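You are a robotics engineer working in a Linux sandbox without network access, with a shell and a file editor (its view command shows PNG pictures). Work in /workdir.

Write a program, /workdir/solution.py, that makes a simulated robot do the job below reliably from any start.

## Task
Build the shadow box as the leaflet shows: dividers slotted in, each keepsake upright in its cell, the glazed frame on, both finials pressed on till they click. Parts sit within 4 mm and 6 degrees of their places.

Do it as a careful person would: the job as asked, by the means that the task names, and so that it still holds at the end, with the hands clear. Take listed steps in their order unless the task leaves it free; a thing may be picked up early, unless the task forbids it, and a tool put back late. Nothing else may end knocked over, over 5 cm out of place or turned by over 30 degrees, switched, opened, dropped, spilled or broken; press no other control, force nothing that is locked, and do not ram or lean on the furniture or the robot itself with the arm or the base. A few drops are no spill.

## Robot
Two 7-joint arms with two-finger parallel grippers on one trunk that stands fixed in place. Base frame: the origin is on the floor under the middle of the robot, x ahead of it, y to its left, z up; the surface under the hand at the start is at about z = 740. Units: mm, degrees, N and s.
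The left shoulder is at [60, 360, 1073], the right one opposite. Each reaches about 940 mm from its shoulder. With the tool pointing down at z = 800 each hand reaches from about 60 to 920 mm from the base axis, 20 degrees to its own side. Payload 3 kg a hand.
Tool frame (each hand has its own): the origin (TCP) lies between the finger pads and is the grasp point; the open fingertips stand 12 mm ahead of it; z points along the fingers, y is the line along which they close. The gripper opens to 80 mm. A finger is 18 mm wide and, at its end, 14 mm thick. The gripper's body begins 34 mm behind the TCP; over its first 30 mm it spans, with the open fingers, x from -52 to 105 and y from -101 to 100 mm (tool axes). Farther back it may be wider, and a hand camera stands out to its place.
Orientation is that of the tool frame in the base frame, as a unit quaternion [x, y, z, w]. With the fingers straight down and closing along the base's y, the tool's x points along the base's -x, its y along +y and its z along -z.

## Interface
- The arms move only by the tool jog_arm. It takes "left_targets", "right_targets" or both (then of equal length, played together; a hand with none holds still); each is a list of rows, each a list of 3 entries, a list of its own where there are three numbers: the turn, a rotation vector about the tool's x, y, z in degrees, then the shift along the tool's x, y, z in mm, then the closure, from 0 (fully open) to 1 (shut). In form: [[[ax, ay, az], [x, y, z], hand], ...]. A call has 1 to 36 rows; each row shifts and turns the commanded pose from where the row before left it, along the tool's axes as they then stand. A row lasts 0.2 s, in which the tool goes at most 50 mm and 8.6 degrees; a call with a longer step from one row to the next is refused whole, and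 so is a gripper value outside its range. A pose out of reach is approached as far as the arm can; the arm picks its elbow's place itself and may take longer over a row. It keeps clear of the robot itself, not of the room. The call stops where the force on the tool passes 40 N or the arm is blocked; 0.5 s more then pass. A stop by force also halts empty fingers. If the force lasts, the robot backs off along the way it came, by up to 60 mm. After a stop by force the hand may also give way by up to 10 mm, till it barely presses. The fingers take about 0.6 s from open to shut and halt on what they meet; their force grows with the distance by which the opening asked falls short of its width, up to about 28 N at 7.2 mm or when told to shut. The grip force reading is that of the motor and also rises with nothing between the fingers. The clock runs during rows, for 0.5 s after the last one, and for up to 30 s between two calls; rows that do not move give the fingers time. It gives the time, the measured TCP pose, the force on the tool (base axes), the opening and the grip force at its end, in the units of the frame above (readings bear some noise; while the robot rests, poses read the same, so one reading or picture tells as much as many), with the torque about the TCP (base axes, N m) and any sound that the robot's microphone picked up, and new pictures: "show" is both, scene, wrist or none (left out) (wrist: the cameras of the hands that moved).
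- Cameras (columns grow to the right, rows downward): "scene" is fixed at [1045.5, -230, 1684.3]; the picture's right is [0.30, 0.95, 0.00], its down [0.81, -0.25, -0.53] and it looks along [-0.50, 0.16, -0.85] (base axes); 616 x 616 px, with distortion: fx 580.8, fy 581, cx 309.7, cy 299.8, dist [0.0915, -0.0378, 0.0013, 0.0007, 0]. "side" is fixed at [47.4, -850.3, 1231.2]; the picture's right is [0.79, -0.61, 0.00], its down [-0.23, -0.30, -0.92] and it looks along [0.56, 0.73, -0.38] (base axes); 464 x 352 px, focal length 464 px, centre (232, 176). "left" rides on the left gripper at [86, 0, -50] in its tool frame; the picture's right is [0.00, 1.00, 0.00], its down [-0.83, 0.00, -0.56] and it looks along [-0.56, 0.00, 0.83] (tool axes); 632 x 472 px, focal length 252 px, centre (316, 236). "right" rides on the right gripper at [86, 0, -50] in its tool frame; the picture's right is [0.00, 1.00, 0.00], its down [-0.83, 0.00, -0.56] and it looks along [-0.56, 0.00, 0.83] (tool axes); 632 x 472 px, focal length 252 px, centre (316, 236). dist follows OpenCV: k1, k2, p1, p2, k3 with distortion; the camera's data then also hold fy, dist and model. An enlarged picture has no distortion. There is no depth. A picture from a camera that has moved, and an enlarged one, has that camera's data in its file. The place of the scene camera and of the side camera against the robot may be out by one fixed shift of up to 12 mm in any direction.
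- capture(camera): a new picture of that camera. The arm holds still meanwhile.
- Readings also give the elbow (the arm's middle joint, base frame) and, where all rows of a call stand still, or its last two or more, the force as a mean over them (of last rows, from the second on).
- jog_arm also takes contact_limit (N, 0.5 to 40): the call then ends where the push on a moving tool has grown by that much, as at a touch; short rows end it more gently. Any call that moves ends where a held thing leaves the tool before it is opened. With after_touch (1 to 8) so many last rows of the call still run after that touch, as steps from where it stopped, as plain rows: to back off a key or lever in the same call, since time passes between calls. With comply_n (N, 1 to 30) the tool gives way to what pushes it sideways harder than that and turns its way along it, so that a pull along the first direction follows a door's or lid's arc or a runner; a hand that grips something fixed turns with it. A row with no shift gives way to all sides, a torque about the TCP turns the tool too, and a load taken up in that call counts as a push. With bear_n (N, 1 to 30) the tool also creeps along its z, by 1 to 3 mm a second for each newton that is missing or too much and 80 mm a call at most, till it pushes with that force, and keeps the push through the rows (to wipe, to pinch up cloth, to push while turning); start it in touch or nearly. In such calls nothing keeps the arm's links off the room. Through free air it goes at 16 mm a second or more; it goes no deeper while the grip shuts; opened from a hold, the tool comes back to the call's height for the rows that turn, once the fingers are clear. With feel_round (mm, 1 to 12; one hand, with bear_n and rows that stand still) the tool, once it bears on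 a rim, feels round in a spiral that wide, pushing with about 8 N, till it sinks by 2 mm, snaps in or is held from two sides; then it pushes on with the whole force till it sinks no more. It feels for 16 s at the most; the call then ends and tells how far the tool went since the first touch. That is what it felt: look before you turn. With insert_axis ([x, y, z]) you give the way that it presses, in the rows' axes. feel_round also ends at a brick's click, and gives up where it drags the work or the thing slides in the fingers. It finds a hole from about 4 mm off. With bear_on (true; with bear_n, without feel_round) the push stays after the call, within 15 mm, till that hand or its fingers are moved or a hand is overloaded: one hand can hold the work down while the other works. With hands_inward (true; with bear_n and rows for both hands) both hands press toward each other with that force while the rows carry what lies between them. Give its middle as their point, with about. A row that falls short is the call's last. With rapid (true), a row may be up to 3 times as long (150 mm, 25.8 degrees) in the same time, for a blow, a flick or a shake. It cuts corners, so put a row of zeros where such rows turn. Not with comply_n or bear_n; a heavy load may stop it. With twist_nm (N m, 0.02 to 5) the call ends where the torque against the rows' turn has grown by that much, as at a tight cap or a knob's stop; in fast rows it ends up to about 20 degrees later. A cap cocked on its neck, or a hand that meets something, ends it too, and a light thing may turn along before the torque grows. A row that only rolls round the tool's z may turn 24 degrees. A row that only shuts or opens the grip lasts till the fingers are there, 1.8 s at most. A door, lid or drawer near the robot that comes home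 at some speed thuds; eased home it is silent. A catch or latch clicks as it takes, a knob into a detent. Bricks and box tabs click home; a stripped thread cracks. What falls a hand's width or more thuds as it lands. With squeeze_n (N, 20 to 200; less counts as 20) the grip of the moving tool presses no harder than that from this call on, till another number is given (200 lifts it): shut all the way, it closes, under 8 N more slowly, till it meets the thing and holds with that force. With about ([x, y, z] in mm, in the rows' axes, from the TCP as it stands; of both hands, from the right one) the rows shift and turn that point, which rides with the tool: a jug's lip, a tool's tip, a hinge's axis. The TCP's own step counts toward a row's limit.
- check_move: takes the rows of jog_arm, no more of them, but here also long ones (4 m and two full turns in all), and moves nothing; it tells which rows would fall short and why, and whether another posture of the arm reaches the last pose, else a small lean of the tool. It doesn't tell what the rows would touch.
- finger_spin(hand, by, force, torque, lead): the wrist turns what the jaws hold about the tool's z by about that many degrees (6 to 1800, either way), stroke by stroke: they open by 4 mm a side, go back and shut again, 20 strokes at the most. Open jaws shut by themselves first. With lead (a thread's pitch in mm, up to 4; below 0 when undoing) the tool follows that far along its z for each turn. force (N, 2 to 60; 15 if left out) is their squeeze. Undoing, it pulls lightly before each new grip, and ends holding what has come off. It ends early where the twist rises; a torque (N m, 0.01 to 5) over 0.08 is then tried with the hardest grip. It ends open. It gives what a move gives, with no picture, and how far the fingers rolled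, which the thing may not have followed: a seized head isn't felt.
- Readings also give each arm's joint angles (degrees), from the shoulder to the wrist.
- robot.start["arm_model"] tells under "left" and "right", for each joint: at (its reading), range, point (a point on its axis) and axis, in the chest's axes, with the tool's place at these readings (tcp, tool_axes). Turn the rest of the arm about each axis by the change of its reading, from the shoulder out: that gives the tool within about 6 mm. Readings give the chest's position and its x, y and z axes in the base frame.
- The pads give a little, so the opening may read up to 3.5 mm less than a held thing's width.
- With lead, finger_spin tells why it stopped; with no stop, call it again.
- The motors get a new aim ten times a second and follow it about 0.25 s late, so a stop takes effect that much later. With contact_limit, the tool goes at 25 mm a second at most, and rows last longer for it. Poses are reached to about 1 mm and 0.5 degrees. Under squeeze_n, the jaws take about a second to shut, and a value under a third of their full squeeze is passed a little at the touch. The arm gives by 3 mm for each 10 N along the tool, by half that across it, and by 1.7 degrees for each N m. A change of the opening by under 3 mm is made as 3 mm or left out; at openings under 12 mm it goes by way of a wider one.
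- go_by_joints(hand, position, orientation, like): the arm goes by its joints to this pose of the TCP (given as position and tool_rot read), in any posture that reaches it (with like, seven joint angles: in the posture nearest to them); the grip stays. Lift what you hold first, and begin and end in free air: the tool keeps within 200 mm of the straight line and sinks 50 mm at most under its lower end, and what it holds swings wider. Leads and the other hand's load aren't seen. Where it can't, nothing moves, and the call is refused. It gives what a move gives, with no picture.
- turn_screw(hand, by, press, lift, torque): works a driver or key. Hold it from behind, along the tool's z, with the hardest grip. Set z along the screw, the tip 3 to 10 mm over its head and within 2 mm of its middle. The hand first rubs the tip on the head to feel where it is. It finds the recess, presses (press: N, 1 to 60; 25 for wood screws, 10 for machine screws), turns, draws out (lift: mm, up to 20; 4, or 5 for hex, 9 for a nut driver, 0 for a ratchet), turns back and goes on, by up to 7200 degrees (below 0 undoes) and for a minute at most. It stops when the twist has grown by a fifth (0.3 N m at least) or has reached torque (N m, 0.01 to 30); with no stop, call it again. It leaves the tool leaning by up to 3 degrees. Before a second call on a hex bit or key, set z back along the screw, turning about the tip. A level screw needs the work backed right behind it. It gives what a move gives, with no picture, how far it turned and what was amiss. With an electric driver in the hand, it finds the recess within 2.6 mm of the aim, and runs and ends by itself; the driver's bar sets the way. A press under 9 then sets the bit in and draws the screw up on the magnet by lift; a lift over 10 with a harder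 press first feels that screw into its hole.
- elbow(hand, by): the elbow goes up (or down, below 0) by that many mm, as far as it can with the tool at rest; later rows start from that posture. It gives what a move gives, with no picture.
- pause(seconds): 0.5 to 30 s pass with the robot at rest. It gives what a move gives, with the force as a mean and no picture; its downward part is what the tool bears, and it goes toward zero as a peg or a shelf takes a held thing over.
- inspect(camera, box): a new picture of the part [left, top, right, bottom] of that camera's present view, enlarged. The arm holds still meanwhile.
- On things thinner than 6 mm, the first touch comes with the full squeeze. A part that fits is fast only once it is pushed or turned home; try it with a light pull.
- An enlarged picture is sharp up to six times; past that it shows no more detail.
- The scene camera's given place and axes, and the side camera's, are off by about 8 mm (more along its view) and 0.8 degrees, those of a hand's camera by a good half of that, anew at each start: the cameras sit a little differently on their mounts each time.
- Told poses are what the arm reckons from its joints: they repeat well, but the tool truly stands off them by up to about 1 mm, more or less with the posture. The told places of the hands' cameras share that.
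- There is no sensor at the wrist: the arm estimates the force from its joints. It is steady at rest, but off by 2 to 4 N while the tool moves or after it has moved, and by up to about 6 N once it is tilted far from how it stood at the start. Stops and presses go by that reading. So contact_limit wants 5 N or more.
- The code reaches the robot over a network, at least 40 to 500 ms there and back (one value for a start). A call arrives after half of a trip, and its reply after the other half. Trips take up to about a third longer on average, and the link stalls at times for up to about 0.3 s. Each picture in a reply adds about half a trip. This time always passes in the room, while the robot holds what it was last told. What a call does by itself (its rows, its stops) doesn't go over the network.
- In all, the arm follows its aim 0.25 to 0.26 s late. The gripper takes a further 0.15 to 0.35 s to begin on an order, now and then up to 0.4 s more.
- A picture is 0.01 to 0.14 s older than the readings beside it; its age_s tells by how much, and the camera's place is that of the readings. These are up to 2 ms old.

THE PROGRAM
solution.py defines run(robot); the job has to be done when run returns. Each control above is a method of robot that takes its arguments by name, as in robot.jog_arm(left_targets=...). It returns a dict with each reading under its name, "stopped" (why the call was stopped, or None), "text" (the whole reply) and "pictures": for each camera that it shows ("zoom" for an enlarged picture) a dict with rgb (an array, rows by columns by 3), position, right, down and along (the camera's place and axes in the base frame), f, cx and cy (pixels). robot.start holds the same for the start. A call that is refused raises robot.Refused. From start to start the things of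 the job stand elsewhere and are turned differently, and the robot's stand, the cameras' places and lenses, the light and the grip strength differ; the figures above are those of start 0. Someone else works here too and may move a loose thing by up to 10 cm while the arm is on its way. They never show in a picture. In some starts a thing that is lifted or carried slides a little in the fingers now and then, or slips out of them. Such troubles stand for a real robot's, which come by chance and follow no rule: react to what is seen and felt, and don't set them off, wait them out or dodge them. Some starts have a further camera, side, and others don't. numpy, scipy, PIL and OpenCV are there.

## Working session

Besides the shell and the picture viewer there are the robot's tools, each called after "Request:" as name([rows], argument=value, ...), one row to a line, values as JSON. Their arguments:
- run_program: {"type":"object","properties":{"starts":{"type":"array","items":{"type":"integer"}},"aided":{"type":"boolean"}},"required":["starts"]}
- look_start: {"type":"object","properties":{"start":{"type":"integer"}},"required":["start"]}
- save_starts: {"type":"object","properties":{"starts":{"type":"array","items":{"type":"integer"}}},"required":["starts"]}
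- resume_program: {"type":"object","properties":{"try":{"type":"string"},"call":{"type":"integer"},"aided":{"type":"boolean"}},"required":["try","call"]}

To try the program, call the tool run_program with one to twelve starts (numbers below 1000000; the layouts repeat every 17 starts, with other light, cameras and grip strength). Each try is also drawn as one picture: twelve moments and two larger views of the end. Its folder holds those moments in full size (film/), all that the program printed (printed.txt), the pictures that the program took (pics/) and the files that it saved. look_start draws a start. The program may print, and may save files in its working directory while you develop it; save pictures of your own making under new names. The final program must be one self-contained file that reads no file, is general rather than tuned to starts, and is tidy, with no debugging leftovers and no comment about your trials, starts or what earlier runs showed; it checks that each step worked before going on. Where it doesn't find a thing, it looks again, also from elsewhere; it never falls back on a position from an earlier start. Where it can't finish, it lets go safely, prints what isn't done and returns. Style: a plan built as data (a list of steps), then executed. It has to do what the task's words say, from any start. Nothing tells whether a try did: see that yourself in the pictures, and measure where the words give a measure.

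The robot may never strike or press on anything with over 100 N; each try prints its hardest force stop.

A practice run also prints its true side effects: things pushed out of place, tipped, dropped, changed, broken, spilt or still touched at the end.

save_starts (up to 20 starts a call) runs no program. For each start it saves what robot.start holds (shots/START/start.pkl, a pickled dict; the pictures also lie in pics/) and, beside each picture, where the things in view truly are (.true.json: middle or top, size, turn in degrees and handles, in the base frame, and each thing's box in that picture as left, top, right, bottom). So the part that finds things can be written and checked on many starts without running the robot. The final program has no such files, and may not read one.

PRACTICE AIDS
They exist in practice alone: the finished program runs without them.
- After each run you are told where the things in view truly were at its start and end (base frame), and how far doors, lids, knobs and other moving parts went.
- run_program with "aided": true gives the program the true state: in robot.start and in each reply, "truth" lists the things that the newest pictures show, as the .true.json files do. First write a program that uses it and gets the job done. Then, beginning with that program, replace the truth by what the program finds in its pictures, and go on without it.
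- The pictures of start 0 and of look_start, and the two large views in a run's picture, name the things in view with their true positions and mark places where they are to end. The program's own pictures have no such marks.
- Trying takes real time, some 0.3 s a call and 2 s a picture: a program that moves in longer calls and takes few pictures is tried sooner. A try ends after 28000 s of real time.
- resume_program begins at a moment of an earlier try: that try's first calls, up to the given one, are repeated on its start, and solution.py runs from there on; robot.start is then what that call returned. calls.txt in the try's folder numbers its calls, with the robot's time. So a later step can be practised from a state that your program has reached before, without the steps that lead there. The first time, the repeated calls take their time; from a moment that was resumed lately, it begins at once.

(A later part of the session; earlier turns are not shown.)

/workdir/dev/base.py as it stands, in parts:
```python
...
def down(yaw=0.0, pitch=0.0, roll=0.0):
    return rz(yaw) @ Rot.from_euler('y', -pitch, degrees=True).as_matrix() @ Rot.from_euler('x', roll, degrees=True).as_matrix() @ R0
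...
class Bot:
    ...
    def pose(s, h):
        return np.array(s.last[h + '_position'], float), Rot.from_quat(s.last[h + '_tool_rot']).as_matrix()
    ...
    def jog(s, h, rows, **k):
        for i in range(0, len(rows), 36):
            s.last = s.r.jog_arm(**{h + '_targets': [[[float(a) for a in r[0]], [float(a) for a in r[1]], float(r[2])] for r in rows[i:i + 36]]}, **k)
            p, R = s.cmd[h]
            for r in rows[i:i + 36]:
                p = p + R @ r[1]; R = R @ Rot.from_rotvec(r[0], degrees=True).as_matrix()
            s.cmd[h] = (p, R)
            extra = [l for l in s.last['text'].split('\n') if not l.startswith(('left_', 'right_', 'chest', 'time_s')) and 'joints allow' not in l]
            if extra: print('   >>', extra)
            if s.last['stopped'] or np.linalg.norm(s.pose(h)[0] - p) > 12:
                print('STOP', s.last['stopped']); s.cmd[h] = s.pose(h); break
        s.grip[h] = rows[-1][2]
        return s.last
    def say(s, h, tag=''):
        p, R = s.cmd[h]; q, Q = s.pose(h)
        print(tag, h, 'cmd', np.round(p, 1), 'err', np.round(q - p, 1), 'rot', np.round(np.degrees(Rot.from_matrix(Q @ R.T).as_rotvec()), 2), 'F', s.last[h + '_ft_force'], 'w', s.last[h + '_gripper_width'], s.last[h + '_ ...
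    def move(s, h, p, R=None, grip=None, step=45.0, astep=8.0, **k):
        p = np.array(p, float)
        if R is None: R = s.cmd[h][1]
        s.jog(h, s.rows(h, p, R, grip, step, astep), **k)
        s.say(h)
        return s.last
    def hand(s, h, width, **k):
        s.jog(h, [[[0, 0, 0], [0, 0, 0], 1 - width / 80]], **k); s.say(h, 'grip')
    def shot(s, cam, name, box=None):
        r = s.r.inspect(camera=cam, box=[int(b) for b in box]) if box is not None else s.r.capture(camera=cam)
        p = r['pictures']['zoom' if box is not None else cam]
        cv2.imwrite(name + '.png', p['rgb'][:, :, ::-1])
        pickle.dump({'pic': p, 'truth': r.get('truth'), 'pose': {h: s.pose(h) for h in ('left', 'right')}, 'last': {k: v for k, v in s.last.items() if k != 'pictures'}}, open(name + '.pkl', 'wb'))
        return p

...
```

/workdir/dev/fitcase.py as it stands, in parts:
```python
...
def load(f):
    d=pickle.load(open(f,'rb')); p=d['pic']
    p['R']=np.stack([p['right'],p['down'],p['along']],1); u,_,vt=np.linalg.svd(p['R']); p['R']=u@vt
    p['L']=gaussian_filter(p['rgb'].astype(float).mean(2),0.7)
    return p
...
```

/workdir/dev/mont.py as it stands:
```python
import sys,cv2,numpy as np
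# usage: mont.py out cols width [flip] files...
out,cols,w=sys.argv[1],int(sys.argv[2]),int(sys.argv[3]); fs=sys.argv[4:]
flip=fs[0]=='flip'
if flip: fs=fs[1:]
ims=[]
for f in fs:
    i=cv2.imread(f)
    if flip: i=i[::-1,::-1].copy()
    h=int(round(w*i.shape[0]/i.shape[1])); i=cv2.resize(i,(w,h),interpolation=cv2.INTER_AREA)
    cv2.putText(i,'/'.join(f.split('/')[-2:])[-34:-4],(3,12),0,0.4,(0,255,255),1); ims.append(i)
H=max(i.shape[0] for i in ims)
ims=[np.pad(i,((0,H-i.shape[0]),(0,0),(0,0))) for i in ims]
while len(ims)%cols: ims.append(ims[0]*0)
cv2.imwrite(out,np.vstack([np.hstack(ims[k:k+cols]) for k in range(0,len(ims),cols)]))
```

```bash
cd /workdir; R=$(ls -d runs/* | tail -1); cut -c1-260 $R/printed.txt | head -40; python3 dev/mont.py view/a.png 3 632 flip $R/held0.png $R/above0.png $R/above1.png $R/above2.png $R/above3.png $R/grid.png
```

```text
 right cmd [ 450. -500. 1000.] err [-1.6 -0.7 -0.5] rot [ 0.11 -0.23  0.11] F [0.0, -0.2, -1.3] w 80.0 0.0 t 2.2
 left cmd [594. 270. 830.] err [-0.7 -0.3  0.4] rot [ 0.24  0.08 -0.32] F [1.3, -1.5, 1.2] w 21.6 0.0 t 5.2
 left cmd [594. 270. 778.] err [ 0.1 -0.1  0.6] rot [ 0.16  0.16 -0.  ] F [0.2, -0.2, 0.2] w 21.6 0.0 t 6.2
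grip left cmd [594. 270. 778.] err [ 0.1 -0.1  0.5] rot [ 0.16  0.16 -0.08] F [0.5, -0.2, 0.1] w 3.4 30.2 t 7.4
 left cmd [594. 270. 830.] err [-0.2 -0.1  0.3] rot [ 0.16  0.16 -0.  ] F [0.7, -0.8, -2.0] w 3.4 29.6 t 8.6
 left cmd [619.5   0.  833. ] err [ 0.1 -0.7 -0.6] rot [ 0.16  0.   -0.  ] F [2.1, 0.6, -0.6] w 3.4 30.2 t 10.8
still left cmd [619.5   0.  833. ] err [-0.2 -0.4 -0.4] rot [ 0.16  0.   -0.  ] F [2.0, 0.4, 0.6] w 3.4 30.0 t 11.6
 left cmd [619.5   0.  810. ] err [-0.8 -0.8  0.7] rot [ 0.16  0.   -0.  ] F [1.1, 0.0, 0.4] w 3.4 30.0 t 12.7
still left cmd [619.5   0.  810. ] err [-0.9 -0.5  0.3] rot [ 0.16  0.   -0.  ] F [1.2, -0.5, -0.1] w 3.4 29.5 t 13.5
   >> ["stopped in row 8 (left hand): the force on the tool changed by as much as was asked; the commanded pose now lies on the row's line, as far along as the tool got"]
STOP stopped in row 8 (left hand): the force on the tool changed by as much as was asked; the commanded pose now lies on the row's line, as far along as the tool got
 left cmd [ 6.194e+02 -4.000e-01  7.793e+02] err [0. 0. 0.] rot [0. 0. 0.] F [0.5, -1.1, 1.2] w 3.4 29.8 t 16.0
still left cmd [ 6.194e+02 -4.000e-01  7.793e+02] err [0.  0.1 0. ] rot [0. 0. 0.] F [0.6, -1.1, 1.3] w 3.4 29.7 t 17.0
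grip left cmd [ 6.194e+02 -4.000e-01  7.793e+02] err [-0.1  0.1  0. ] rot [0. 0. 0.] F [0.6, -1.2, 1.1] w 16.4 0.0 t 18.2
 left cmd [ 6.194e+02 -4.000e-01  8.393e+02] err [-0.5  0.9 -0.6] rot [-0.   -0.    0.08] F [1.9, -0.9, -0.6] w 16.4 0.0 t 19.2
 left cmd [628. 270. 830.] err [-1.2  0.5 -1.2] rot [ 0. -0. -0.] F [2.4, -1.4, 0.1] w 22.4 0.0 t 21.3
 left cmd [628. 270. 778.] err [-1.  -0.5 -1.1] rot [-0.16 -0.   -0.  ] F [0.7, -1.6, 0.2] w 22.4 0.0 t 22.3
grip left cmd [628. 270. 778.] err [-1.1 -0.5 -1.1] rot [-0.16 -0.   -0.  ] F [0.6, -1.3, -0.4] w 3.6 30.4 t 23.5
 left cmd [628. 270. 830.] err [-1.5 -0.2 -1.3] rot [-0.16 -0.   -0.  ] F [0.8, -1.3, -0.3] w 3.6 29.7 t 24.7
 left cmd [563.   0. 833.] err [-0.4 -0.4 -0.6] rot [-0.    0.    0.08] F [0.6, 0.7, -0.7] w 3.6 30.2 t 26.7
still left cmd [563.   0. 833.] err [-0.6 -0.3 -0.4] rot [-0.16 -0.   -0.  ] F [1.4, -0.3, 0.6] w 3.6 30.1 t 27.5
 left cmd [563.   0. 810.] err [-0.6 -0.5 -0.5] rot [-0.16 -0.   -0.16] F [1.4, 0.4, 0.7] w 3.6 30.8 t 28.4
still left cmd [563.   0. 810.] err [-0.5 -0.1 -0.6] rot [-0.16 -0.   -0.  ] F [1.7, 0.2, 0.4] w 3.6 30.6 t 29.2
   >> ["stopped in row 3 (left hand): the force on the tool changed by as much as was asked; the commanded pose now lies on the row's line, as far along as the tool got"]
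STOP stopped in row 3 (left hand): the force on the tool changed by as much as was asked; the commanded pose now lies on the row's line, as far along as the tool got
 left cmd [ 5.617e+02 -3.000e-01  8.041e+02] err [0. 0. 0.] rot [0. 0. 0.] F [-0.8, -1.4, -0.7] w 3.6 29.8 t 30.4
still left cmd [ 5.617e+02 -3.000e-01  8.041e+02] err [ 0.  -0.1 -0.1] rot [0. 0. 0.] F [-0.9, -1.5, -0.7] w 3.6 29.7 t 31.4
grip left cmd [ 5.617e+02 -3.000e-01  8.041e+02] err [ 0.  -0.1 -0.1] rot [0. 0. 0.] F [-0.8, -1.5, -0.6] w 16.4 0.0 t 32.4
 left cmd [ 5.617e+02 -3.000e-01  8.641e+02] err [ 1.1 -0.1 -0.5] rot [ 0. -0. -0.] F [0.6, -0.7, -1.4] w 16.4 0.1 t 33.4
 left cmd [662. 270. 830.] err [ 0.7 -0.5  0. ] rot [-0.24  0.08 -0.16] F [2.4, -2.2, -0.8] w 22.4 0.1 t 35.5
 left cmd [662. 270. 778.] err [ 0.2 -0.2 -0.1] rot [-0.16 -0.   -0.  ] F [0.8, -0.5, -0.4] w 22.4 0.1 t 36.5
grip left cmd [662. 270. 778.] err [ 0.1 -0.3 -0.6] rot [-0.16 -0.   -0.08] F [0.9, -0.3, -0.1] w 3.6 30.0 t 37.6
 left cmd [662. 270. 830.] err [ 0.6 -0.1 -0.2] rot [-0.08  0.08 -0.08] F [2.7, -2.1, 0.1] w 3.6 30.5 t 38.8
 left cmd [590.5 -33.  833. ] err [ 0.2  0.8 -1.2] rot [-0.11 -0.23 -0.11] F [1.9, 0.2, 0.4] w 3.6 30.1 t 41.9
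still left cmd [590.5 -33.  833. ] err [ 0.2  0.7 -0.8] rot [-0.11 -0.23 -0.23] F [0.8, 0.0, -0.2] w 3.6 29.9 t 42.7
 left cmd [590.5 -33.  810. ] err [ 0.1  0.4 -0.9] rot [-0.11 -0.11  0.23] F [0.4, -1.6, 0.0] w 3.6 29.9 t 43.7
still left cmd [590.5 -33.  810. ] err [ 0.   0.6 -0.9] rot [ 0.   -0.    0.23] F [0.3, -1.6, -0.2] w 3.6 29.8 t 44.5
   >> ["stopped in row 7 (left hand): the force on the tool changed by as much as was asked; the commanded pose now lies on the row's line, as far along as the tool got"]
STOP stopped in row 7 (left hand): the force on the tool changed by as much as was asked; the commanded pose now lies on the row's line, as far along as the tool got
 left cmd [590.8 -32.7 778.3] err [0. 0. 0.] rot [0. 0. 0.] F [0.5, -0.7, 2.3] w 3.6 30.3 t 46.8
```

View /workdir/view/a.png

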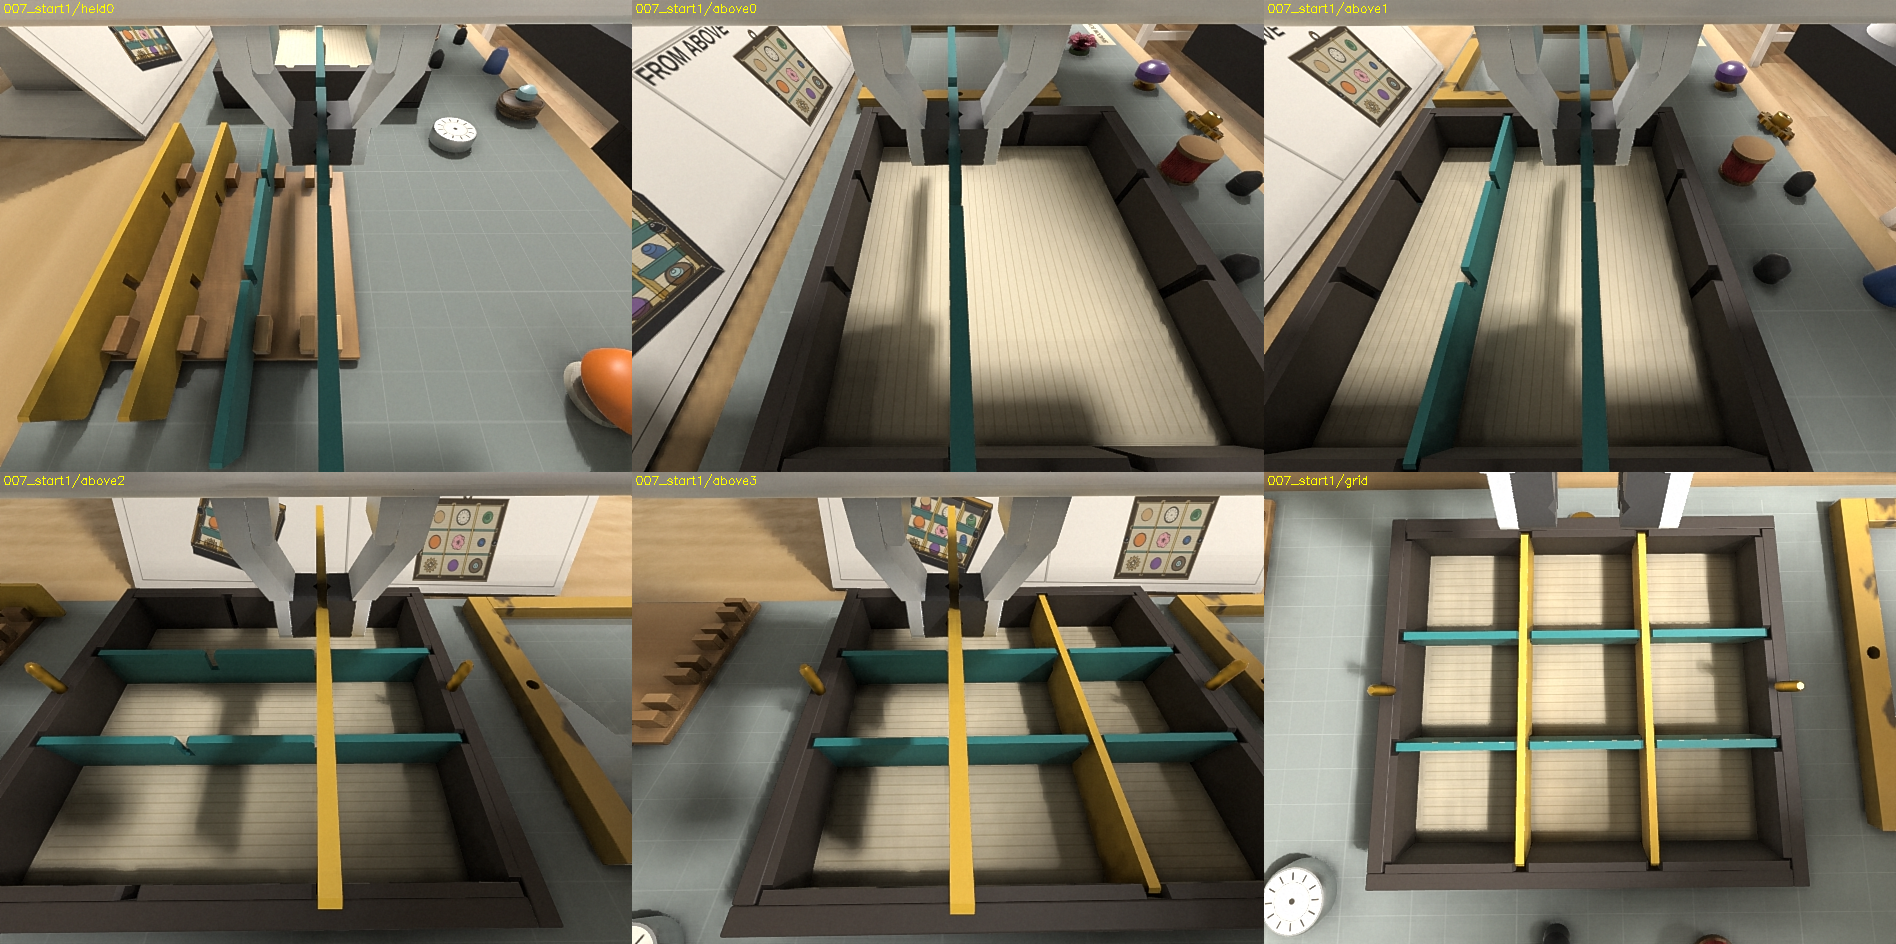

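```bash
cd /workdir; tail -4 runs/007_start1/calls.txt; cat > dev/e6.py <<'EOF'
def TT(b):
    out = {}
    for c in ('left', 'right'):
        for t in b.r.capture(camera=c)['truth']: out[t['name'].split()[-1]] = t
    return out
def still(b, h, n=1, **k):
    b.jog(h, [[[0, 0, 0], [0, 0, 0], b.grip[h]]] * n, **k); b.say(h, 'still')
def run(robot):
    b = Bot(robot)
    C = np.array([591, 0, 748])
    # name, pos, cell, tip height on object, dia, drop
    L = [('bottle', (465, 394), (1, 1), 17.5, 14, 0), ('face', (478, 160), (0, 1), 4, 36, 1), ('reel', (440, -70), (-1, 1), 18, 28, 1),
         ('thimble', (389, 28), (1, 0), 9, 20, 0), ('rose', (450, -300), (0, 0), 5, 33, 1), ('toadstool', (467, 349), (-1, 0), 11, 33, 1),
         ('nest', (402, 116), (1, -1), 15, 16, 0), ('knob', (404, -210), (0, -1), 10, 30, 1), ('cog', (378, -136), (-1, -1), 5, 15, 0)]
    cur = 'left'
    for n, xy, cell, tip, dia, drop in L:
        h = 'left' if xy[1] > -100 else 'right'
        if h != cur: b.move(cur, [480, 450 if cur == 'left' else -450, 950], down()); cur = h
        yaw = -90 if n in ('bottle', 'toadstool') else 0
        b.move(h, [*xy, 850], down(yaw), grip=1 - (dia + 16) / 80)
        t = [t for t in b.r.capture(camera=h)['truth'] if t['name'].endswith(n)][0]; c = np.array(t['centre'])
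        R = down(yaw); P = np.array([c[0], c[1], 748 + tip + 12])
        if n == 'cog':
            R = down(0, 20); P = c + R @ [0, 0, 6 - tip - 12]
        b.move(h, P - R[:, 2] * 40, R); b.move(h, P, R, step=20); still(b, h)
        b.hand(h, 0); w = b.last[h + '_gripper_width']
        b.move(h, [c[0], c[1], 830], step=20)
        G = C + [58 * cell[1], -66 * cell[0], 5]
        b.move(h, [G[0], G[1], 830], down()); still(b, h)
        b.shot(h, 'held_' + n, [216, 260, 416, 410])
        z = 780 + 1.5 + 12 if drop else 753 + tip + 12 + .7
        b.move(h, [G[0], G[1], z], step=10, contact_limit=8); still(b, h)
        b.hand(h, w + 8)
        b.move(h, [G[0], G[1], 850], step=20)
        t = [t for t in b.r.capture(camera=h)['truth'] if t['name'].endswith(n)]
        print('RESULT', n, 'w', w, G, [(u['centre'], u['tilt']) for u in t])
    b.move(cur, [640, 0, 900], down(0, -25)); b.shot(cur, 'grid', [106, 30, 526, 344])
    still(b, cur)
EOF
cat dev/base.py dev/e6.py > solution.py
```

```text
60 70.0 s capture
61 70.2 s capture
62 71.6 s jog_arm
63 71.7 s inspect
```

Request:
resume_program(try="runs/007_start1", call=62, aided=true)

```text
start 1: the program ran to its end; ended at 244 s after 141 calls; force stops 1, the hardest at 71 N; side effects: none; picture: runs/008_start1/film.png
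truly, at the start (base frame, mm): shadow box case middle [599.0, 0.0, 774.0], turned -90.0 degrees; long teal divider middle [594.0, 270.0, 766.0], turned -90.0 degrees; short yellow divider middle [662.0, 270.0, 766.0], turned -90.0 degrees; long teal divider middle [628.0, 270.0, 766.0], turned -90.0 degrees; short yellow divider middle [696.0, 270.0, 766.0], turned -90.0 degrees; red cotton reel middle [440.0, -70.0, 760.0], turned -90.0 degrees; white watch face middle [478.0, 160.0, 753.0], turned -177.0 degrees; tiny green ink bottle middle [465.0, 394.0, 760.0], turned -85.0 degrees; orange toadstool middle [467.0, 349.0, 761.0], turned -180.0 degrees; pink cast rose middle [450.0, -300.0, 757.0], turned -153.0 degrees; blue thimble middle [389.0, 28.0, 759.0], turned -169.0 degrees; gold cog middle [378.0, -136.0, 752.0], turned -122.0 degrees; purple china knob middle [404.0, -210.0, 759.0], turned -6.0 degrees; small brown nest middle [402.0, 116.0, 760.0], turned 145.0 degrees; glazed gold frame middle [610.0, -275.0, 754.0], turned -90.0 degrees; black finial middle [453.0, 17.0, 756.0], turned -131.0 degrees
truly, at the end (base frame, mm): shadow box case middle [600.0, 0.0, 774.0], turned -90.0 degrees; long teal divider middle [620.0, 0.0, 767.0], turned -90.0 degrees; short yellow divider middle [591.0, -33.0, 767.0], turned 0.0 degrees; long teal divider middle [561.0, 0.0, 767.0], turned -90.0 degrees; short yellow divider middle [591.0, 33.0, 767.0], turned 0.0 degrees; red cotton reel middle [649.0, 66.0, 766.0], turned -89.0 degrees; white watch face middle [649.0, 0.0, 759.0], turned -176.0 degrees; tiny green ink bottle middle [435.0, 389.0, 760.0], turned -90.0 degrees; orange toadstool middle [591.0, 68.0, 767.0], turned -89.0 degrees; pink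 cast rose middle [590.0, 3.0, 763.0], turned -153.0 degrees; blue thimble middle [591.0, -66.0, 765.0], turned -167.0 degrees; gold cog middle [533.0, 67.0, 760.0], turned -123.0 degrees; purple china knob middle [533.0, 1.0, 765.0], turned -6.0 degrees; small brown nest middle [534.0, -67.0, 766.0], turned 144.0 degrees; glazed gold frame middle [610.0, -275.0, 754.0], turned -90.0 degrees; black finial middle [453.0, 17.0, 756.0], turned -131.0 degrees
r [-0.9  0.7 -0.4] rot [-0.11  0.11 -0.  ] F [-0.9, 1.1, -0.6] w 36.4 0.0 t 223.4
RESULT knob w 28.4 [533   0 753] [([533.0, 1.0, 765.0], 0)]
   >> ['stops so far: 1, the hardest at 71 N']
 right cmd [ 378. -136.  850.] err [-0.8 -0.2  0.7] rot [ 0.11 -0.11 -0.11] F [-1.2, 0.0, -0.6] w 30.4 0.1 t 225.1
   >> ['stops so far: 1, the hardest at 71 N']
 right cmd [ 360.6 -136.   799.9] err [-0.5  1.   0.6] rot [ 0.04  0.08 -0.23] F [-1.4, -0.5, 0.0] w 30.4 0.1 t 227.8
   >> ['stops so far: 1, the hardest at 71 N']
 right cmd [ 374.2 -136.   762.3] err [-1.1  0.3  0.6] rot [ 0.04  0.08 -0.23] F [-1.5, -0.3, 0.5] w 30.4 0.0 t 228.8
   >> ['stops so far: 1, the hardest at 71 N']
still right cmd [ 374.2 -136.   762.3] err [-0.8  0.3  0.4] rot [ 0.15  0.08 -0.21] F [-1.4, -0.8, 0.3] w 30.4 0.1 t 229.6
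   >> ['stops so far: 1, the hardest at 71 N']
grip right cmd [ 374.2 -136.   762.3] err [-0.8  0.3  0.4] rot [ 0.15  0.08 -0.21] F [-1.1, -0.9, 0.2] w 14.8 30.0 t 230.8
   >> ['stops so far: 1, the hardest at 71 N']
 right cmd [ 378. -136.  830.] err [-0.4  0.5  1. ] rot [ 0.15  0.08 -0.21] F [-0.6, -0.3, -0.7] w 14.8 29.8 t 232.2
   >> ['stops so far: 1, the hardest at 71 N']
 right cmd [533.  66. 830.] err [-0.7  0.8 -0.3] rot [ 0.11  0.11 -0.11] F [-1.0, 0.1, -0.4] w 14.8 30.3 t 234.2
   >> ['stops so far: 1, the hardest at 71 N']
still right cmd [533.  66. 830.] err [-0.9  0.5 -0.5] rot [-0.   -0.11 -0.11] F [-1.0, 0.5, -0.9] w 14.8 30.1 t 234.9
   >> ['stops so far: 1, the hardest at 71 N']
 right cmd [533.   66.  770.7] err [-0.9  1.   0.6] rot [-0.   -0.11 -0.11] F [-2.0, -0.9, 2.7] w 14.8 29.9 t 238.1
   >> ['stops so far: 1, the hardest at 71 N']
still right cmd [533.   66.  770.7] err [-0.8  1.1  0.6] rot [-0.   -0.11 -0.11] F [-1.8, -0.4, 2.6] w 14.8 29.9 t 238.9
   >> ['stops so far: 1, the hardest at 71 N']
grip right cmd [533.   66.  770.7] err [-0.8  0.7  0.1] rot [ 0.11 -0.11 -0.11] F [-1.6, -1.8, 1.4] w 22.4 0.1 t 240.1
   >> ['stops so far: 1, the hardest at 71 N']
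 right cmd [533.  66. 850.] err [-1.1  0.5 -0.8] rot [-0.   -0.11 -0.11] F [-0.4, 0.5, -0.3] w 22.8 0.1 t 241.5
RESULT cog w 14.8 [533  66 753] [([533.0, 67.0, 760.0], 0)]
   >> ['stops so far: 1, the hardest at 71 N']
 right cmd [640.   0. 900.] err [-0.6  0.3 -0.5] rot [0.14 0.18 0.09] F [-0.7, -0.4, -0.5] w 22.8 0.0 t 243.2
   >> ['stops so far: 1, the hardest at 71 N']
still right cmd [640.   0. 900.] err [-0.7  0.7 -0.4] rot [ 0.22  0.18 -0.05] F [-0.6, 0.1, -0.2] w 22.8 0.0 t 244.2
```

```bash
cd /workdir; R=$(ls -d runs/* | tail -1); grep -E 'RESULT|STOP|>>' $R/printed.txt | cut -c1-200; python3 dev/mont.py view/a.png 5 380 flip $R/held_*.png $R/grid.png; tail -2 $R/calls.txt
```

```text
   >> ['stops so far: 1, the hardest at 71 N', 'stopped in row 2 (left hand): the force on the tool passed its limit at 71 N (the readings are from after the stop); the commanded pose is now the measu
STOP stopped in row 2 (left hand): the force on the tool passed its limit at 71 N (the readings are from after the stop); the commanded pose is now the measured one
   >> ['stops so far: 1, the hardest at 71 N']
   >> ['stops so far: 1, the hardest at 71 N']
   >> ['stops so far: 1, the hardest at 71 N']
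   >> ['stops so far: 1, the hardest at 71 N']
   >> ['stops so far: 1, the hardest at 71 N']
   >> ['stops so far: 1, the hardest at 71 N']
   >> ['stops so far: 1, the hardest at 71 N']
   >> ['stops so far: 1, the hardest at 71 N']
   >> ['stops so far: 1, the hardest at 71 N']
RESULT bottle w 0.0 [649 -66 753] [([435.0, 389.0, 760.0], 0)]
   >> ['stops so far: 1, the hardest at 71 N']
   >> ['stops so far: 1, the hardest at 71 N']
   >> ['stops so far: 1, the hardest at 71 N']
   >> ['stops so far: 1, the hardest at 71 N']
   >> ['stops so far: 1, the hardest at 71 N']
   >> ['stops so far: 1, the hardest at 71 N']
   >> ['stops so far: 1, the hardest at 71 N']
   >> ['stops so far: 1, the hardest at 71 N']
   >> ['stops so far: 1, the hardest at 71 N']
   >> ['stops so far: 1, the hardest at 71 N']
   >> ['stops so far: 1, the hardest at 71 N']
   >> ['stops so far: 1, the hardest at 71 N']
RESULT face w 34.8 [649   0 753] [([649.0, 0.0, 759.0], 0)]
   >> ['stops so far: 1, the hardest at 71 N']
   >> ['stops so far: 1, the hardest at 71 N']
   >> ['stops so far: 1, the hardest at 71 N']
   >> ['stops so far: 1, the hardest at 71 N']
   >> ['stops so far: 1, the hardest at 71 N']
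   >> ['stops so far: 1, the hardest at 71 N']
   >> ['stops so far: 1, the hardest at 71 N']
   >> ['stops so far: 1, the hardest at 71 N']
   >> ['stops so far: 1, the hardest at 71 N']
   >> ['stops so far: 1, the hardest at 71 N']
   >> ['stops so far: 1, the hardest at 71 N']
   >> ['stops so far: 1, the hardest at 71 N']
RESULT reel w 26.8 [649  66 753] [([649.0, 66.0, 766.0], 0)]
   >> ['stops so far: 1, the hardest at 71 N']
   >> ['stops so far: 1, the hardest at 71 N']
   >> ['stops so far: 1, the hardest at 71 N']
   >> ['stops so far: 1, the hardest at 71 N']
   >> ['stops so far: 1, the hardest at 71 N']
   >> ['stops so far: 1, the hardest at 71 N']
   >> ['stops so far: 1, the hardest at 71 N']
   >> ['stops so far: 1, the hardest at 71 N']
   >> ['stops so far: 1, the hardest at 71 N', "stopped in row 6 (left hand): the force on the tool changed by as much as was asked; the commanded pose now lies on the row's line, as far along as the 
STOP stopped in row 6 (left hand): the force on the tool changed by as much as was asked; the commanded pose now lies on the row's line, as far along as the tool got
   >> ['stops so far: 1, the hardest at 71 N']
   >> ['stops so far: 1, the hardest at 71 N']
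   >> ['stops so far: 1, the hardest at 71 N']
RESULT thimble w 17.8 [591 -66 753] [([591.0, -69.0, 765.0], 0)]
   >> ['stops so far: 1, the hardest at 71 N']
   >> ['stops so far: 1, the hardest at 71 N']
   >> ['stops so far: 1, the hardest at 71 N']
   >> ['stops so far: 1, the hardest at 71 N']
   >> ['stops so far: 1, the hardest at 71 N']
   >> ['stops so far: 1, the hardest at 71 N']
   >> ['stops so far: 1, the hardest at 71 N']
   >> ['stops so far: 1, the hardest at 71 N']
   >> ['stops so far: 1, the hardest at 71 N']
   >> ['stops so far: 1, the hardest at 71 N', "stopped in row 4 (right hand): the force on the tool changed by as much as was asked; the commanded pose now lies on the row's line, as far along as the
STOP stopped in row 4 (right hand): the force on the tool changed by as much as was asked; the commanded pose now lies on the row's line, as far along as the tool got
   >> ['stops so far: 1, the hardest at 71 N']
   >> ['stops so far: 1, the hardest at 71 N']
   >> ['stops so far: 1, the hardest at 71 N']
RESULT rose w 32.2 [591   0 753] [([590.0, 0.0, 763.0], 0)]
   >> ['stops so far: 1, the hardest at 71 N']
   >> ['stops so far: 1, the hardest at 71 N']
   >> ['stops so far: 1, the hardest at 71 N']
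   >> ['stops so far: 1, the hardest at 71 N']
   >> ['stops so far: 1, the hardest at 71 N']
   >> ['stops so far: 1, the hardest at 71 N']
   >> ['stops so far: 1, the hardest at 71 N']
   >> ['stops so far: 1, the hardest at 71 N']
   >> ['stops so far: 1, the hardest at 71 N']
   >> ['stops so far: 1, the hardest at 71 N']
   >> ['stops so far: 1, the hardest at 71 N']
   >> ['stops so far: 1, the hardest at 71 N']
   >> ['stops so far: 1, the hardest at 71 N']
RESULT toadstool w 31.2 [591  66 753] [([591.0, 68.0, 767.0], 0)]
   >> ['stops so far: 1, the hardest at 71 N']
   >> ['stops so far: 1, the hardest at 71 N']
   >> ['stops so far: 1, the hardest at 71 N']
   >> ['stops so far: 1, the hardest at 71 N']
   >> ['stops so far: 1, the hardest at 71 N']
   >> ['stops so far: 1, the hardest at 71 N']
   >> ['stops so far: 1, the hardest at 71 N']
   >> ['stops so far: 1, the hardest at 71 N']
   >> ['stops so far: 1, the hardest at 71 N']
   >> ['stops so far: 1, the hardest at 71 N']
   >> ['stops so far: 1, the hardest at 71 N']
   >> ['stops so far: 1, the hardest at 71 N']
RESULT nest w 14.6 [533 -66 753] [([534.0, -67.0, 766.0], 0)]
   >> ['stops so far: 1, the hardest at 71 N']
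   >> ['stops so far: 1, the hardest at 71 N']
   >> ['stops so far: 1, the hardest at 71 N']
   >> ['stops so far: 1, the hardest at 71 N']
   >> ['stops so far: 1, the hardest at 71 N']
   >> ['stops so far: 1, the hardest at 71 N']
   >> ['stops so far: 1, the hardest at 71 N']
   >> ['stops so far: 1, the hardest at 71 N']
   >> ['stops so far: 1, the hardest at 71 N']
   >> ['stops so far: 1, the hardest at 71 N']
   >> ['stops so far: 1, the hardest at 71 N']
   >> ['stops so far: 1, the hardest at 71 N']
   >> ['stops so far: 1, the hardest at 71 N']
RESULT knob w 28.4 [533   0 753] [([533.0, 1.0, 765.0], 0)]
   >> ['stops so far: 1, the hardest at 71 N']
   >> ['stops so far: 1, the hardest at 71 N']
   >> ['stops so far: 1, the hardest at 71 N']
   >> ['stops so far: 1, the hardest at 71 N']
   >> ['stops so far: 1, the hardest at 71 N']
   >> ['stops so far: 1, the hardest at 71 N']
   >> ['stops so far: 1, the hardest at 71 N']
   >> ['stops so far: 1, the hardest at 71 N']
   >> ['stops so far: 1, the hardest at 71 N']
   >> ['stops so far: 1, the hardest at 71 N']
   >> ['stops so far: 1, the hardest at 71 N']
   >> ['stops so far: 1, the hardest at 71 N']
RESULT cog w 14.8 [533  66 753] [([533.0, 67.0, 760.0], 0)]
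   >> ['stops so far: 1, the hardest at 71 N']
   >> ['stops so far: 1, the hardest at 71 N']
202 243.3 s inspect
203 244.2 s jog_arm
```

View /workdir/view/a.png

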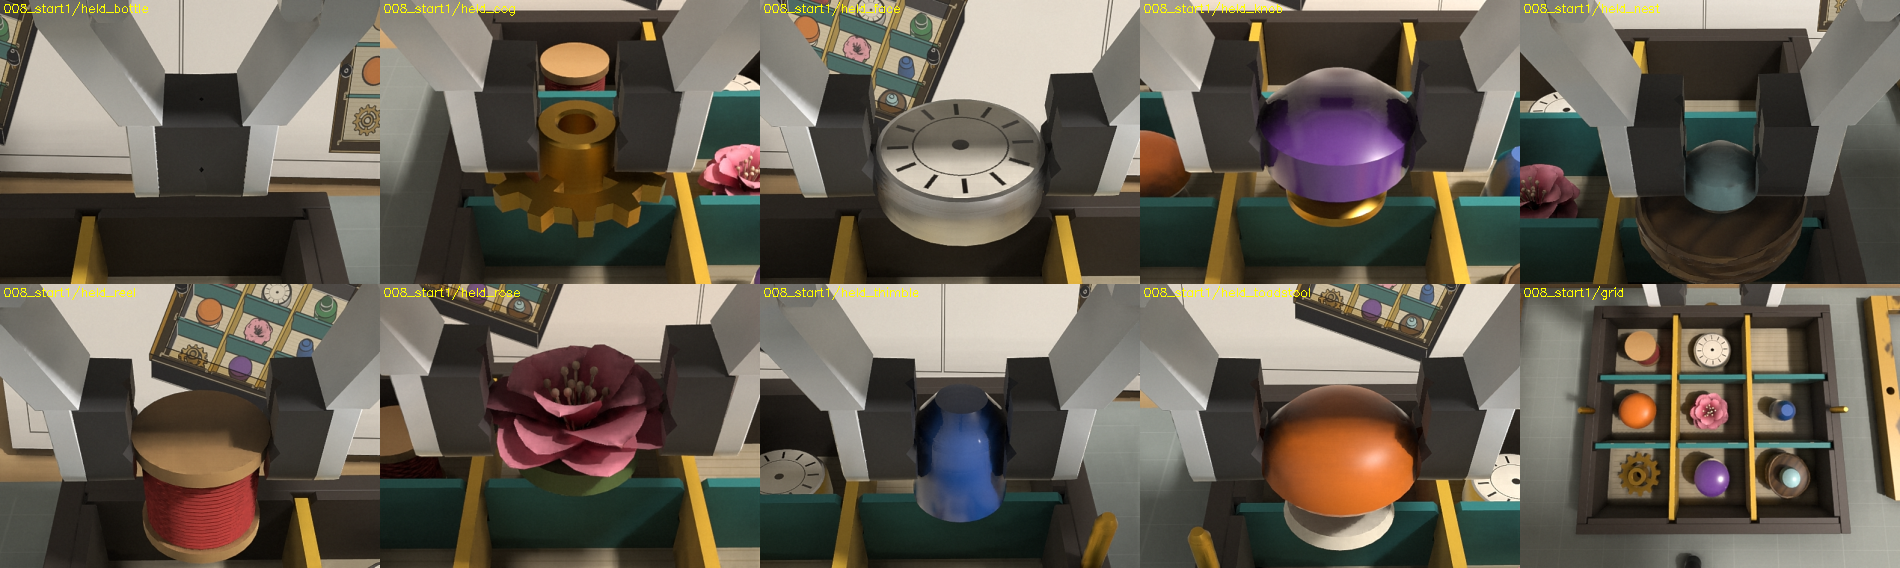

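```bash
cd /workdir; grep -v 'stops so far' runs/008_start1/printed.txt | cut -c1-170 | sed -n '1,7p;38,62p'; python3 - <<'EOF'
import pickle,glob
d=pickle.load(open('runs/008_start1/held_bottle.pkl','rb')); print([(t['name'],t['centre']) for t in d['truth']])
for n in ('thimble','rose','toadstool','nest'):
    d=pickle.load(open(f'runs/008_start1/held_{n}.pkl','rb')); print(n,[(t['name'],t['centre']) for t in d['truth'] if 'case' in t['name']])
EOF
ls runs/008_start1/pics | head -8; python3 dev/mont.py view/a.png 2 632 flip $(ls runs/008_start1/pics/*_left.png | head -2)
```

```text
 left cmd [465. 394. 850.] err [-1.7 -0.7  0.1] rot [-0.16  0.   -0.16] F [1.6, -2.5, -0.5] w 30.4 0.1 t 74.8
 left cmd [465.  394.  817.5] err [-1.2 -0.8  0.4] rot [0.08 0.08 0.16] F [0.0, -0.8, 0.4] w 30.4 0.0 t 75.7
STOP stopped in row 2 (left hand): the force on the tool passed its limit at 71 N (the readings are from after the stop); the commanded pose is now the measured one
 left cmd [464.  393.6 784.9] err [0. 0. 0.] rot [0. 0. 0.] F [3.3, -0.6, 0.6] w 30.4 0.1 t 76.9
still left cmd [464.  393.6 784.9] err [-0.1  0.   0. ] rot [ 0.   -0.16 -0.  ] F [2.7, -0.4, 0.5] w 30.4 0.1 t 77.8
grip left cmd [464.  393.6 784.9] err [-0.3  0.1 -0.5] rot [ 0.   -0.16 -0.  ] F [1.6, 0.0, 0.0] w 0.0 21.1 t 79.0
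 left cmd [465. 394. 830.] err [-0.9  0.3 -1.2] rot [ 0.   -0.16  0.  ] F [0.1, -1.2, -0.4] w 0.0 20.8 t 80.2
grip left cmd [649.   66.  793.5] err [-0.5  0.1 -0.5] rot [ 0.   -0.34 -0.11] F [2.2, -1.8, -0.6] w 34.8 0.1 t 120.9
 left cmd [649.  66. 850.] err [-0.8  0.  -1.4] rot [ 0.11 -0.34  0.  ] F [1.8, -1.2, -0.4] w 34.8 0.0 t 122.1
RESULT reel w 26.8 [649  66 753] [([649.0, 66.0, 766.0], 0)]
 left cmd [389.  28. 850.] err [-0.7  0.7 -1.8] rot [ 0.   -0.34  0.  ] F [1.2, -0.7, 0.1] w 34.8 0.1 t 124.2
 left cmd [389.  28. 809.] err [-0.2  0.1 -0.9] rot [ 0.11 -0.34  0.  ] F [1.7, -0.9, 0.8] w 34.8 0.0 t 125.2
 left cmd [389.  28. 769.] err [-0.1  0.2 -1.5] rot [ 0.11 -0.34  0.  ] F [0.3, -1.7, 0.8] w 34.8 0.1 t 126.2
still left cmd [389.  28. 769.] err [-0.3  0.5 -1.7] rot [ 0.11 -0.34  0.  ] F [0.7, -1.8, 0.7] w 34.8 0.1 t 127.0
grip left cmd [389.  28. 769.] err [-0.3  0.5 -1.6] rot [ 0.11 -0.34  0.  ] F [0.6, -1.8, 0.9] w 17.8 30.1 t 128.0
 left cmd [389.  28. 830.] err [-0.2  0.8 -1.2] rot [ 0.11 -0.23  0.  ] F [2.5, -0.8, -1.2] w 17.8 30.4 t 129.4
 left cmd [591. -66. 830.] err [-0.4  0.5 -1. ] rot [ 0.11 -0.34 -0.11] F [1.6, -0.6, -1.1] w 17.8 30.3 t 131.2
still left cmd [591. -66. 830.] err [-0.6  0.7 -0.9] rot [ 0.11 -0.34 -0.11] F [1.6, -0.7, -1.0] w 17.8 29.9 t 132.0
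STOP stopped in row 6 (left hand): the force on the tool changed by as much as was asked; the commanded pose now lies on the row's line, as far along as the tool got
 left cmd [590.6 -65.4 777.1] err [0. 0. 0.] rot [0. 0. 0.] F [1.3, 0.0, -0.3] w 17.8 30.3 t 135.2
still left cmd [590.6 -65.4 777.1] err [ 0.  -0.1  0.1] rot [0. 0. 0.] F [1.2, -0.2, -0.1] w 17.8 30.2 t 136.0
grip left cmd [590.6 -65.4 777.1] err [0.1 0.1 0.5] rot [-0.11  0.    0.11] F [1.3, 0.0, 0.3] w 25.6 0.0 t 137.2
 left cmd [591. -66. 850.] err [ 1.1 -0.2  0.3] rot [ 0.  0. -0.] F [0.9, -1.2, 2.0] w 25.8 0.0 t 138.6
RESULT thimble w 17.8 [591 -66 753] [([591.0, -69.0, 765.0], 0)]
 left cmd [480. 450. 950.] err [ 0.1 -0.6  1. ] rot [-0.11  0.23  0.23] F [-0.3, -1.4, 0.1] w 25.8 0.0 t 142.5
 right cmd [ 450. -300.  850.] err [-0.2  0.2 -0.7] rot [ 0.   -0.11  0.  ] F [0.1, -0.5, -1.1] w 49.0 0.0 t 145.1
 right cmd [ 450. -300.  805.] err [-1.  -0.1  0.4] rot [ 0.   -0.11  0.  ] F [-0.2, -0.8, 0.9] w 49.0 0.1 t 146.0
 right cmd [ 450. -300.  765.] err [-0.1  0.2  0.1] rot [ 0.   -0.11  0.  ] F [-1.1, 0.1, 1.1] w 49.0 0.1 t 147.8
still right cmd [ 450. -300.  765.] err [0.  0.1 0.1] rot [ 0.   -0.11  0.  ] F [-1.1, 0.2, 1.2] w 49.0 0.1 t 148.6
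grip right cmd [ 450. -300.  765.] err [0.  0.1 0.1] rot [ 0.   -0.11  0.  ] F [-1.1, 0.2, 1.2] w 32.2 30.0 t 150.3
 right cmd [ 450. -300.  830.] err [-0.5  0.2 -0.2] rot [0. 0. 0.] F [0.5, 0.5, -0.8] w 32.2 30.2 t 151.7
 right cmd [591.   0. 830.] err [-0.6  0.6 -0.6] rot [ 0.   -0.11  0.  ] F [0.9, -0.4, 0.5] w 32.2 29.4 t 153.9
[('shadow box case', [600.0, 0.0, 774.0]), ('long teal divider', [620.0, 0.0, 767.0]), ('short yellow divider', [590.0, -33.0, 767.0]), ('long teal divider', [561.0, 0.0, 767.0]), ('short yellow divider', [591.0, 34.0, 767.0]), ('red cotton reel', [440.0, -70.0, 760.0]), ('white watch face', [478.0, 160.0, 753.0]), ('tiny green ink bottle', [435.0, 389.0, 760.0]), ('orange toadstool', [467.0, 349.0, 761.0]), ('pink cast rose', [450.0, -300.0, 757.0]), ('blue thimble', [389.0, 28.0, 759.0]), ('gold cog', [378.0, -136.0, 752.0]), ('purple china knob', [404.0, -210.0, 759.0]), ('small brown nest', [402.0, 116.0, 760.0]), ('glazed gold frame', [610.0, -275.0, 754.0]), ('black finial', [453.0, 17.0, 756.0])]
thimble [('shadow box case', [600.0, 1.0, 774.0])]
rose [('shadow box case', [600.0, -3.0, 774.0])]
toadstool [('shadow box case', [600.0, -3.0, 774.0])]
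nest [('shadow box case', [600.0, 0.0, 774.0])]
078_left.json
078_left.png
088_zoom.json
088_zoom.png
094_left.json
094_left.png
096_left.json
096_left.png
```

View /workdir/view/a.png

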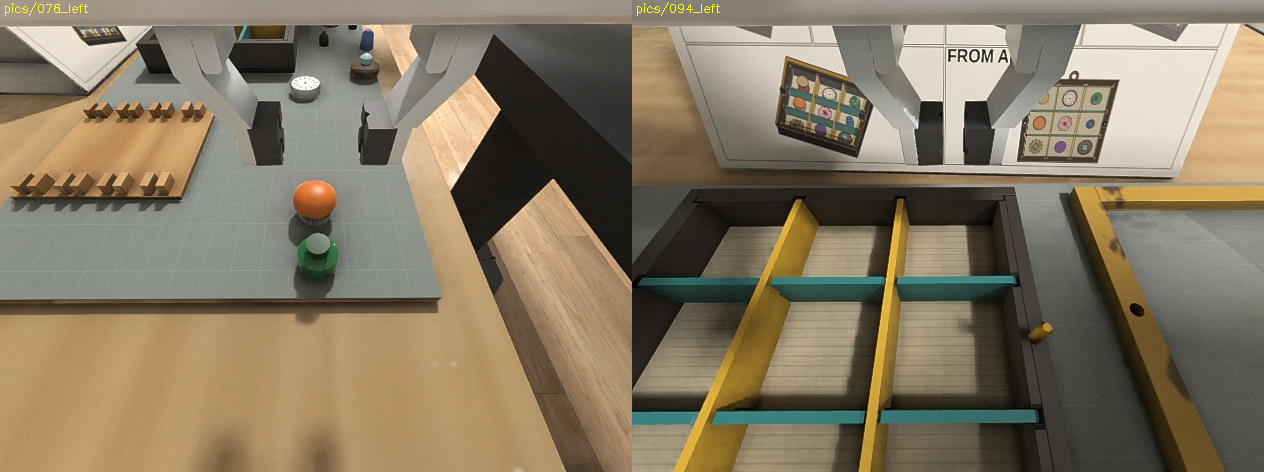

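```bash
cd /workdir; sed -i "s/not l.startswith(('left_', 'right_', 'chest', 'time_s'))/not l.startswith(('left_', 'right_', 'chest', 'time_s', 'stops so'))/; s/print('STOP', s.last\['stopped'\]); //; s/print('   >>', extra)/print('   >>', [e[:150] for e in extra])/" dev/base.py; sed -i 's/^R0 = /np.set_printoptions(suppress=True)\nR0 = /' dev/base.py; cat > dev/e7.py <<'EOF'
def TR(b, cam, key):
    print('TRUTH', [(t['name'], t['centre'], t['yaw'], t['tilt']) for t in b.r.capture(camera=cam)['truth'] if any(k in t['name'] for k in key)])
def still(b, h, n=1, **k):
    b.jog(h, [[[0, 0, 0], [0, 0, 0], b.grip[h]]] * n, **k); b.say(h, 'still')
def run(robot):
    b = Bot(robot); h = 'right'
    b.move(h, [519, -275, 850], down(90), grip=1 - 28 / 80)
    b.move(h, [519, -275, 780]); still(b, h, 3)
    b.move(h, [519, -275, 755], step=3, contact_limit=6); still(b, h)
    b.move(h, b.cmd[h][0] + [0, 0, 1.5]); still(b, h, 3); print(b.last['right_ft_torque'])
    z0 = b.pose(h)[0][2]
    b.hand(h, 0)
    b.move(h, [519, -275, z0 + 30], step=6); still(b, h, 3); print(b.last['right_ft_torque'])
    TR(b, h, ['frame']); b.shot(h, 'f0')
    b.move(h, [519, -275, z0 + 70], step=10); still(b, h, 3)
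    TR(b, h, ['frame'])
    b.move(h, [500, 0, z0 + 70], step=20); still(b, h, 3)
    TR(b, h, ['frame', 'case']); b.shot(h, 'f1')
    b.move('left', [480, 300, 830], down(-90, 15)); b.shot('left', 'f2', [166, 150, 466, 375])
    b.move(h, [500, 0, z0 + 58], step=20); still(b, h, 3); b.shot(h, 'f3')
    b.move(h, [500, 0, z0 + 29], step=3, contact_limit=8); still(b, h, 3)
    TR(b, h, ['frame', 'case'])
    b.hand(h, 26)
    b.move(h, b.cmd[h][0] + [0, 0, 80]); TR(b, h, ['frame', 'case'])
    b.move('left', [450, 450, 950], down())
    for k, (xy, py) in enumerate([((453, 17), -103), ((403, -52), 103)]):
        b.move(h, [*xy, 850], down(), grip=1 - 30 / 80)
        b.move(h, [*xy, 785]); TR(b, h, ['finial'])
        b.move(h, [*xy, 748 + 3 + 12], step=10, contact_limit=8); still(b, h)
        b.hand(h, 0)
        b.move(h, [*xy, 850]); b.move(h, [591, py, 850]); b.move(h, [591, py, 801 + 15 + 5]); still(b, h)
        b.shot(h, f'fin{k}', [236, 270, 396, 390])
        for j in range(3):
            b.move(h, [591, py, 792 + 15 - 3], step=2, contact_limit=8 + 11 * j); still(b, h)
        b.hand(h, 26)
        b.move(h, [591, py, 860]); TR(b, h, ['finial', 'frame'])
    b.move(h, [640, 0, 900], down(0, -25)); b.shot(h, 'grid', [106, 30, 526, 344])
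EOF
cat dev/base.py dev/e7.py > solution.py
```

```text
(no output)
```

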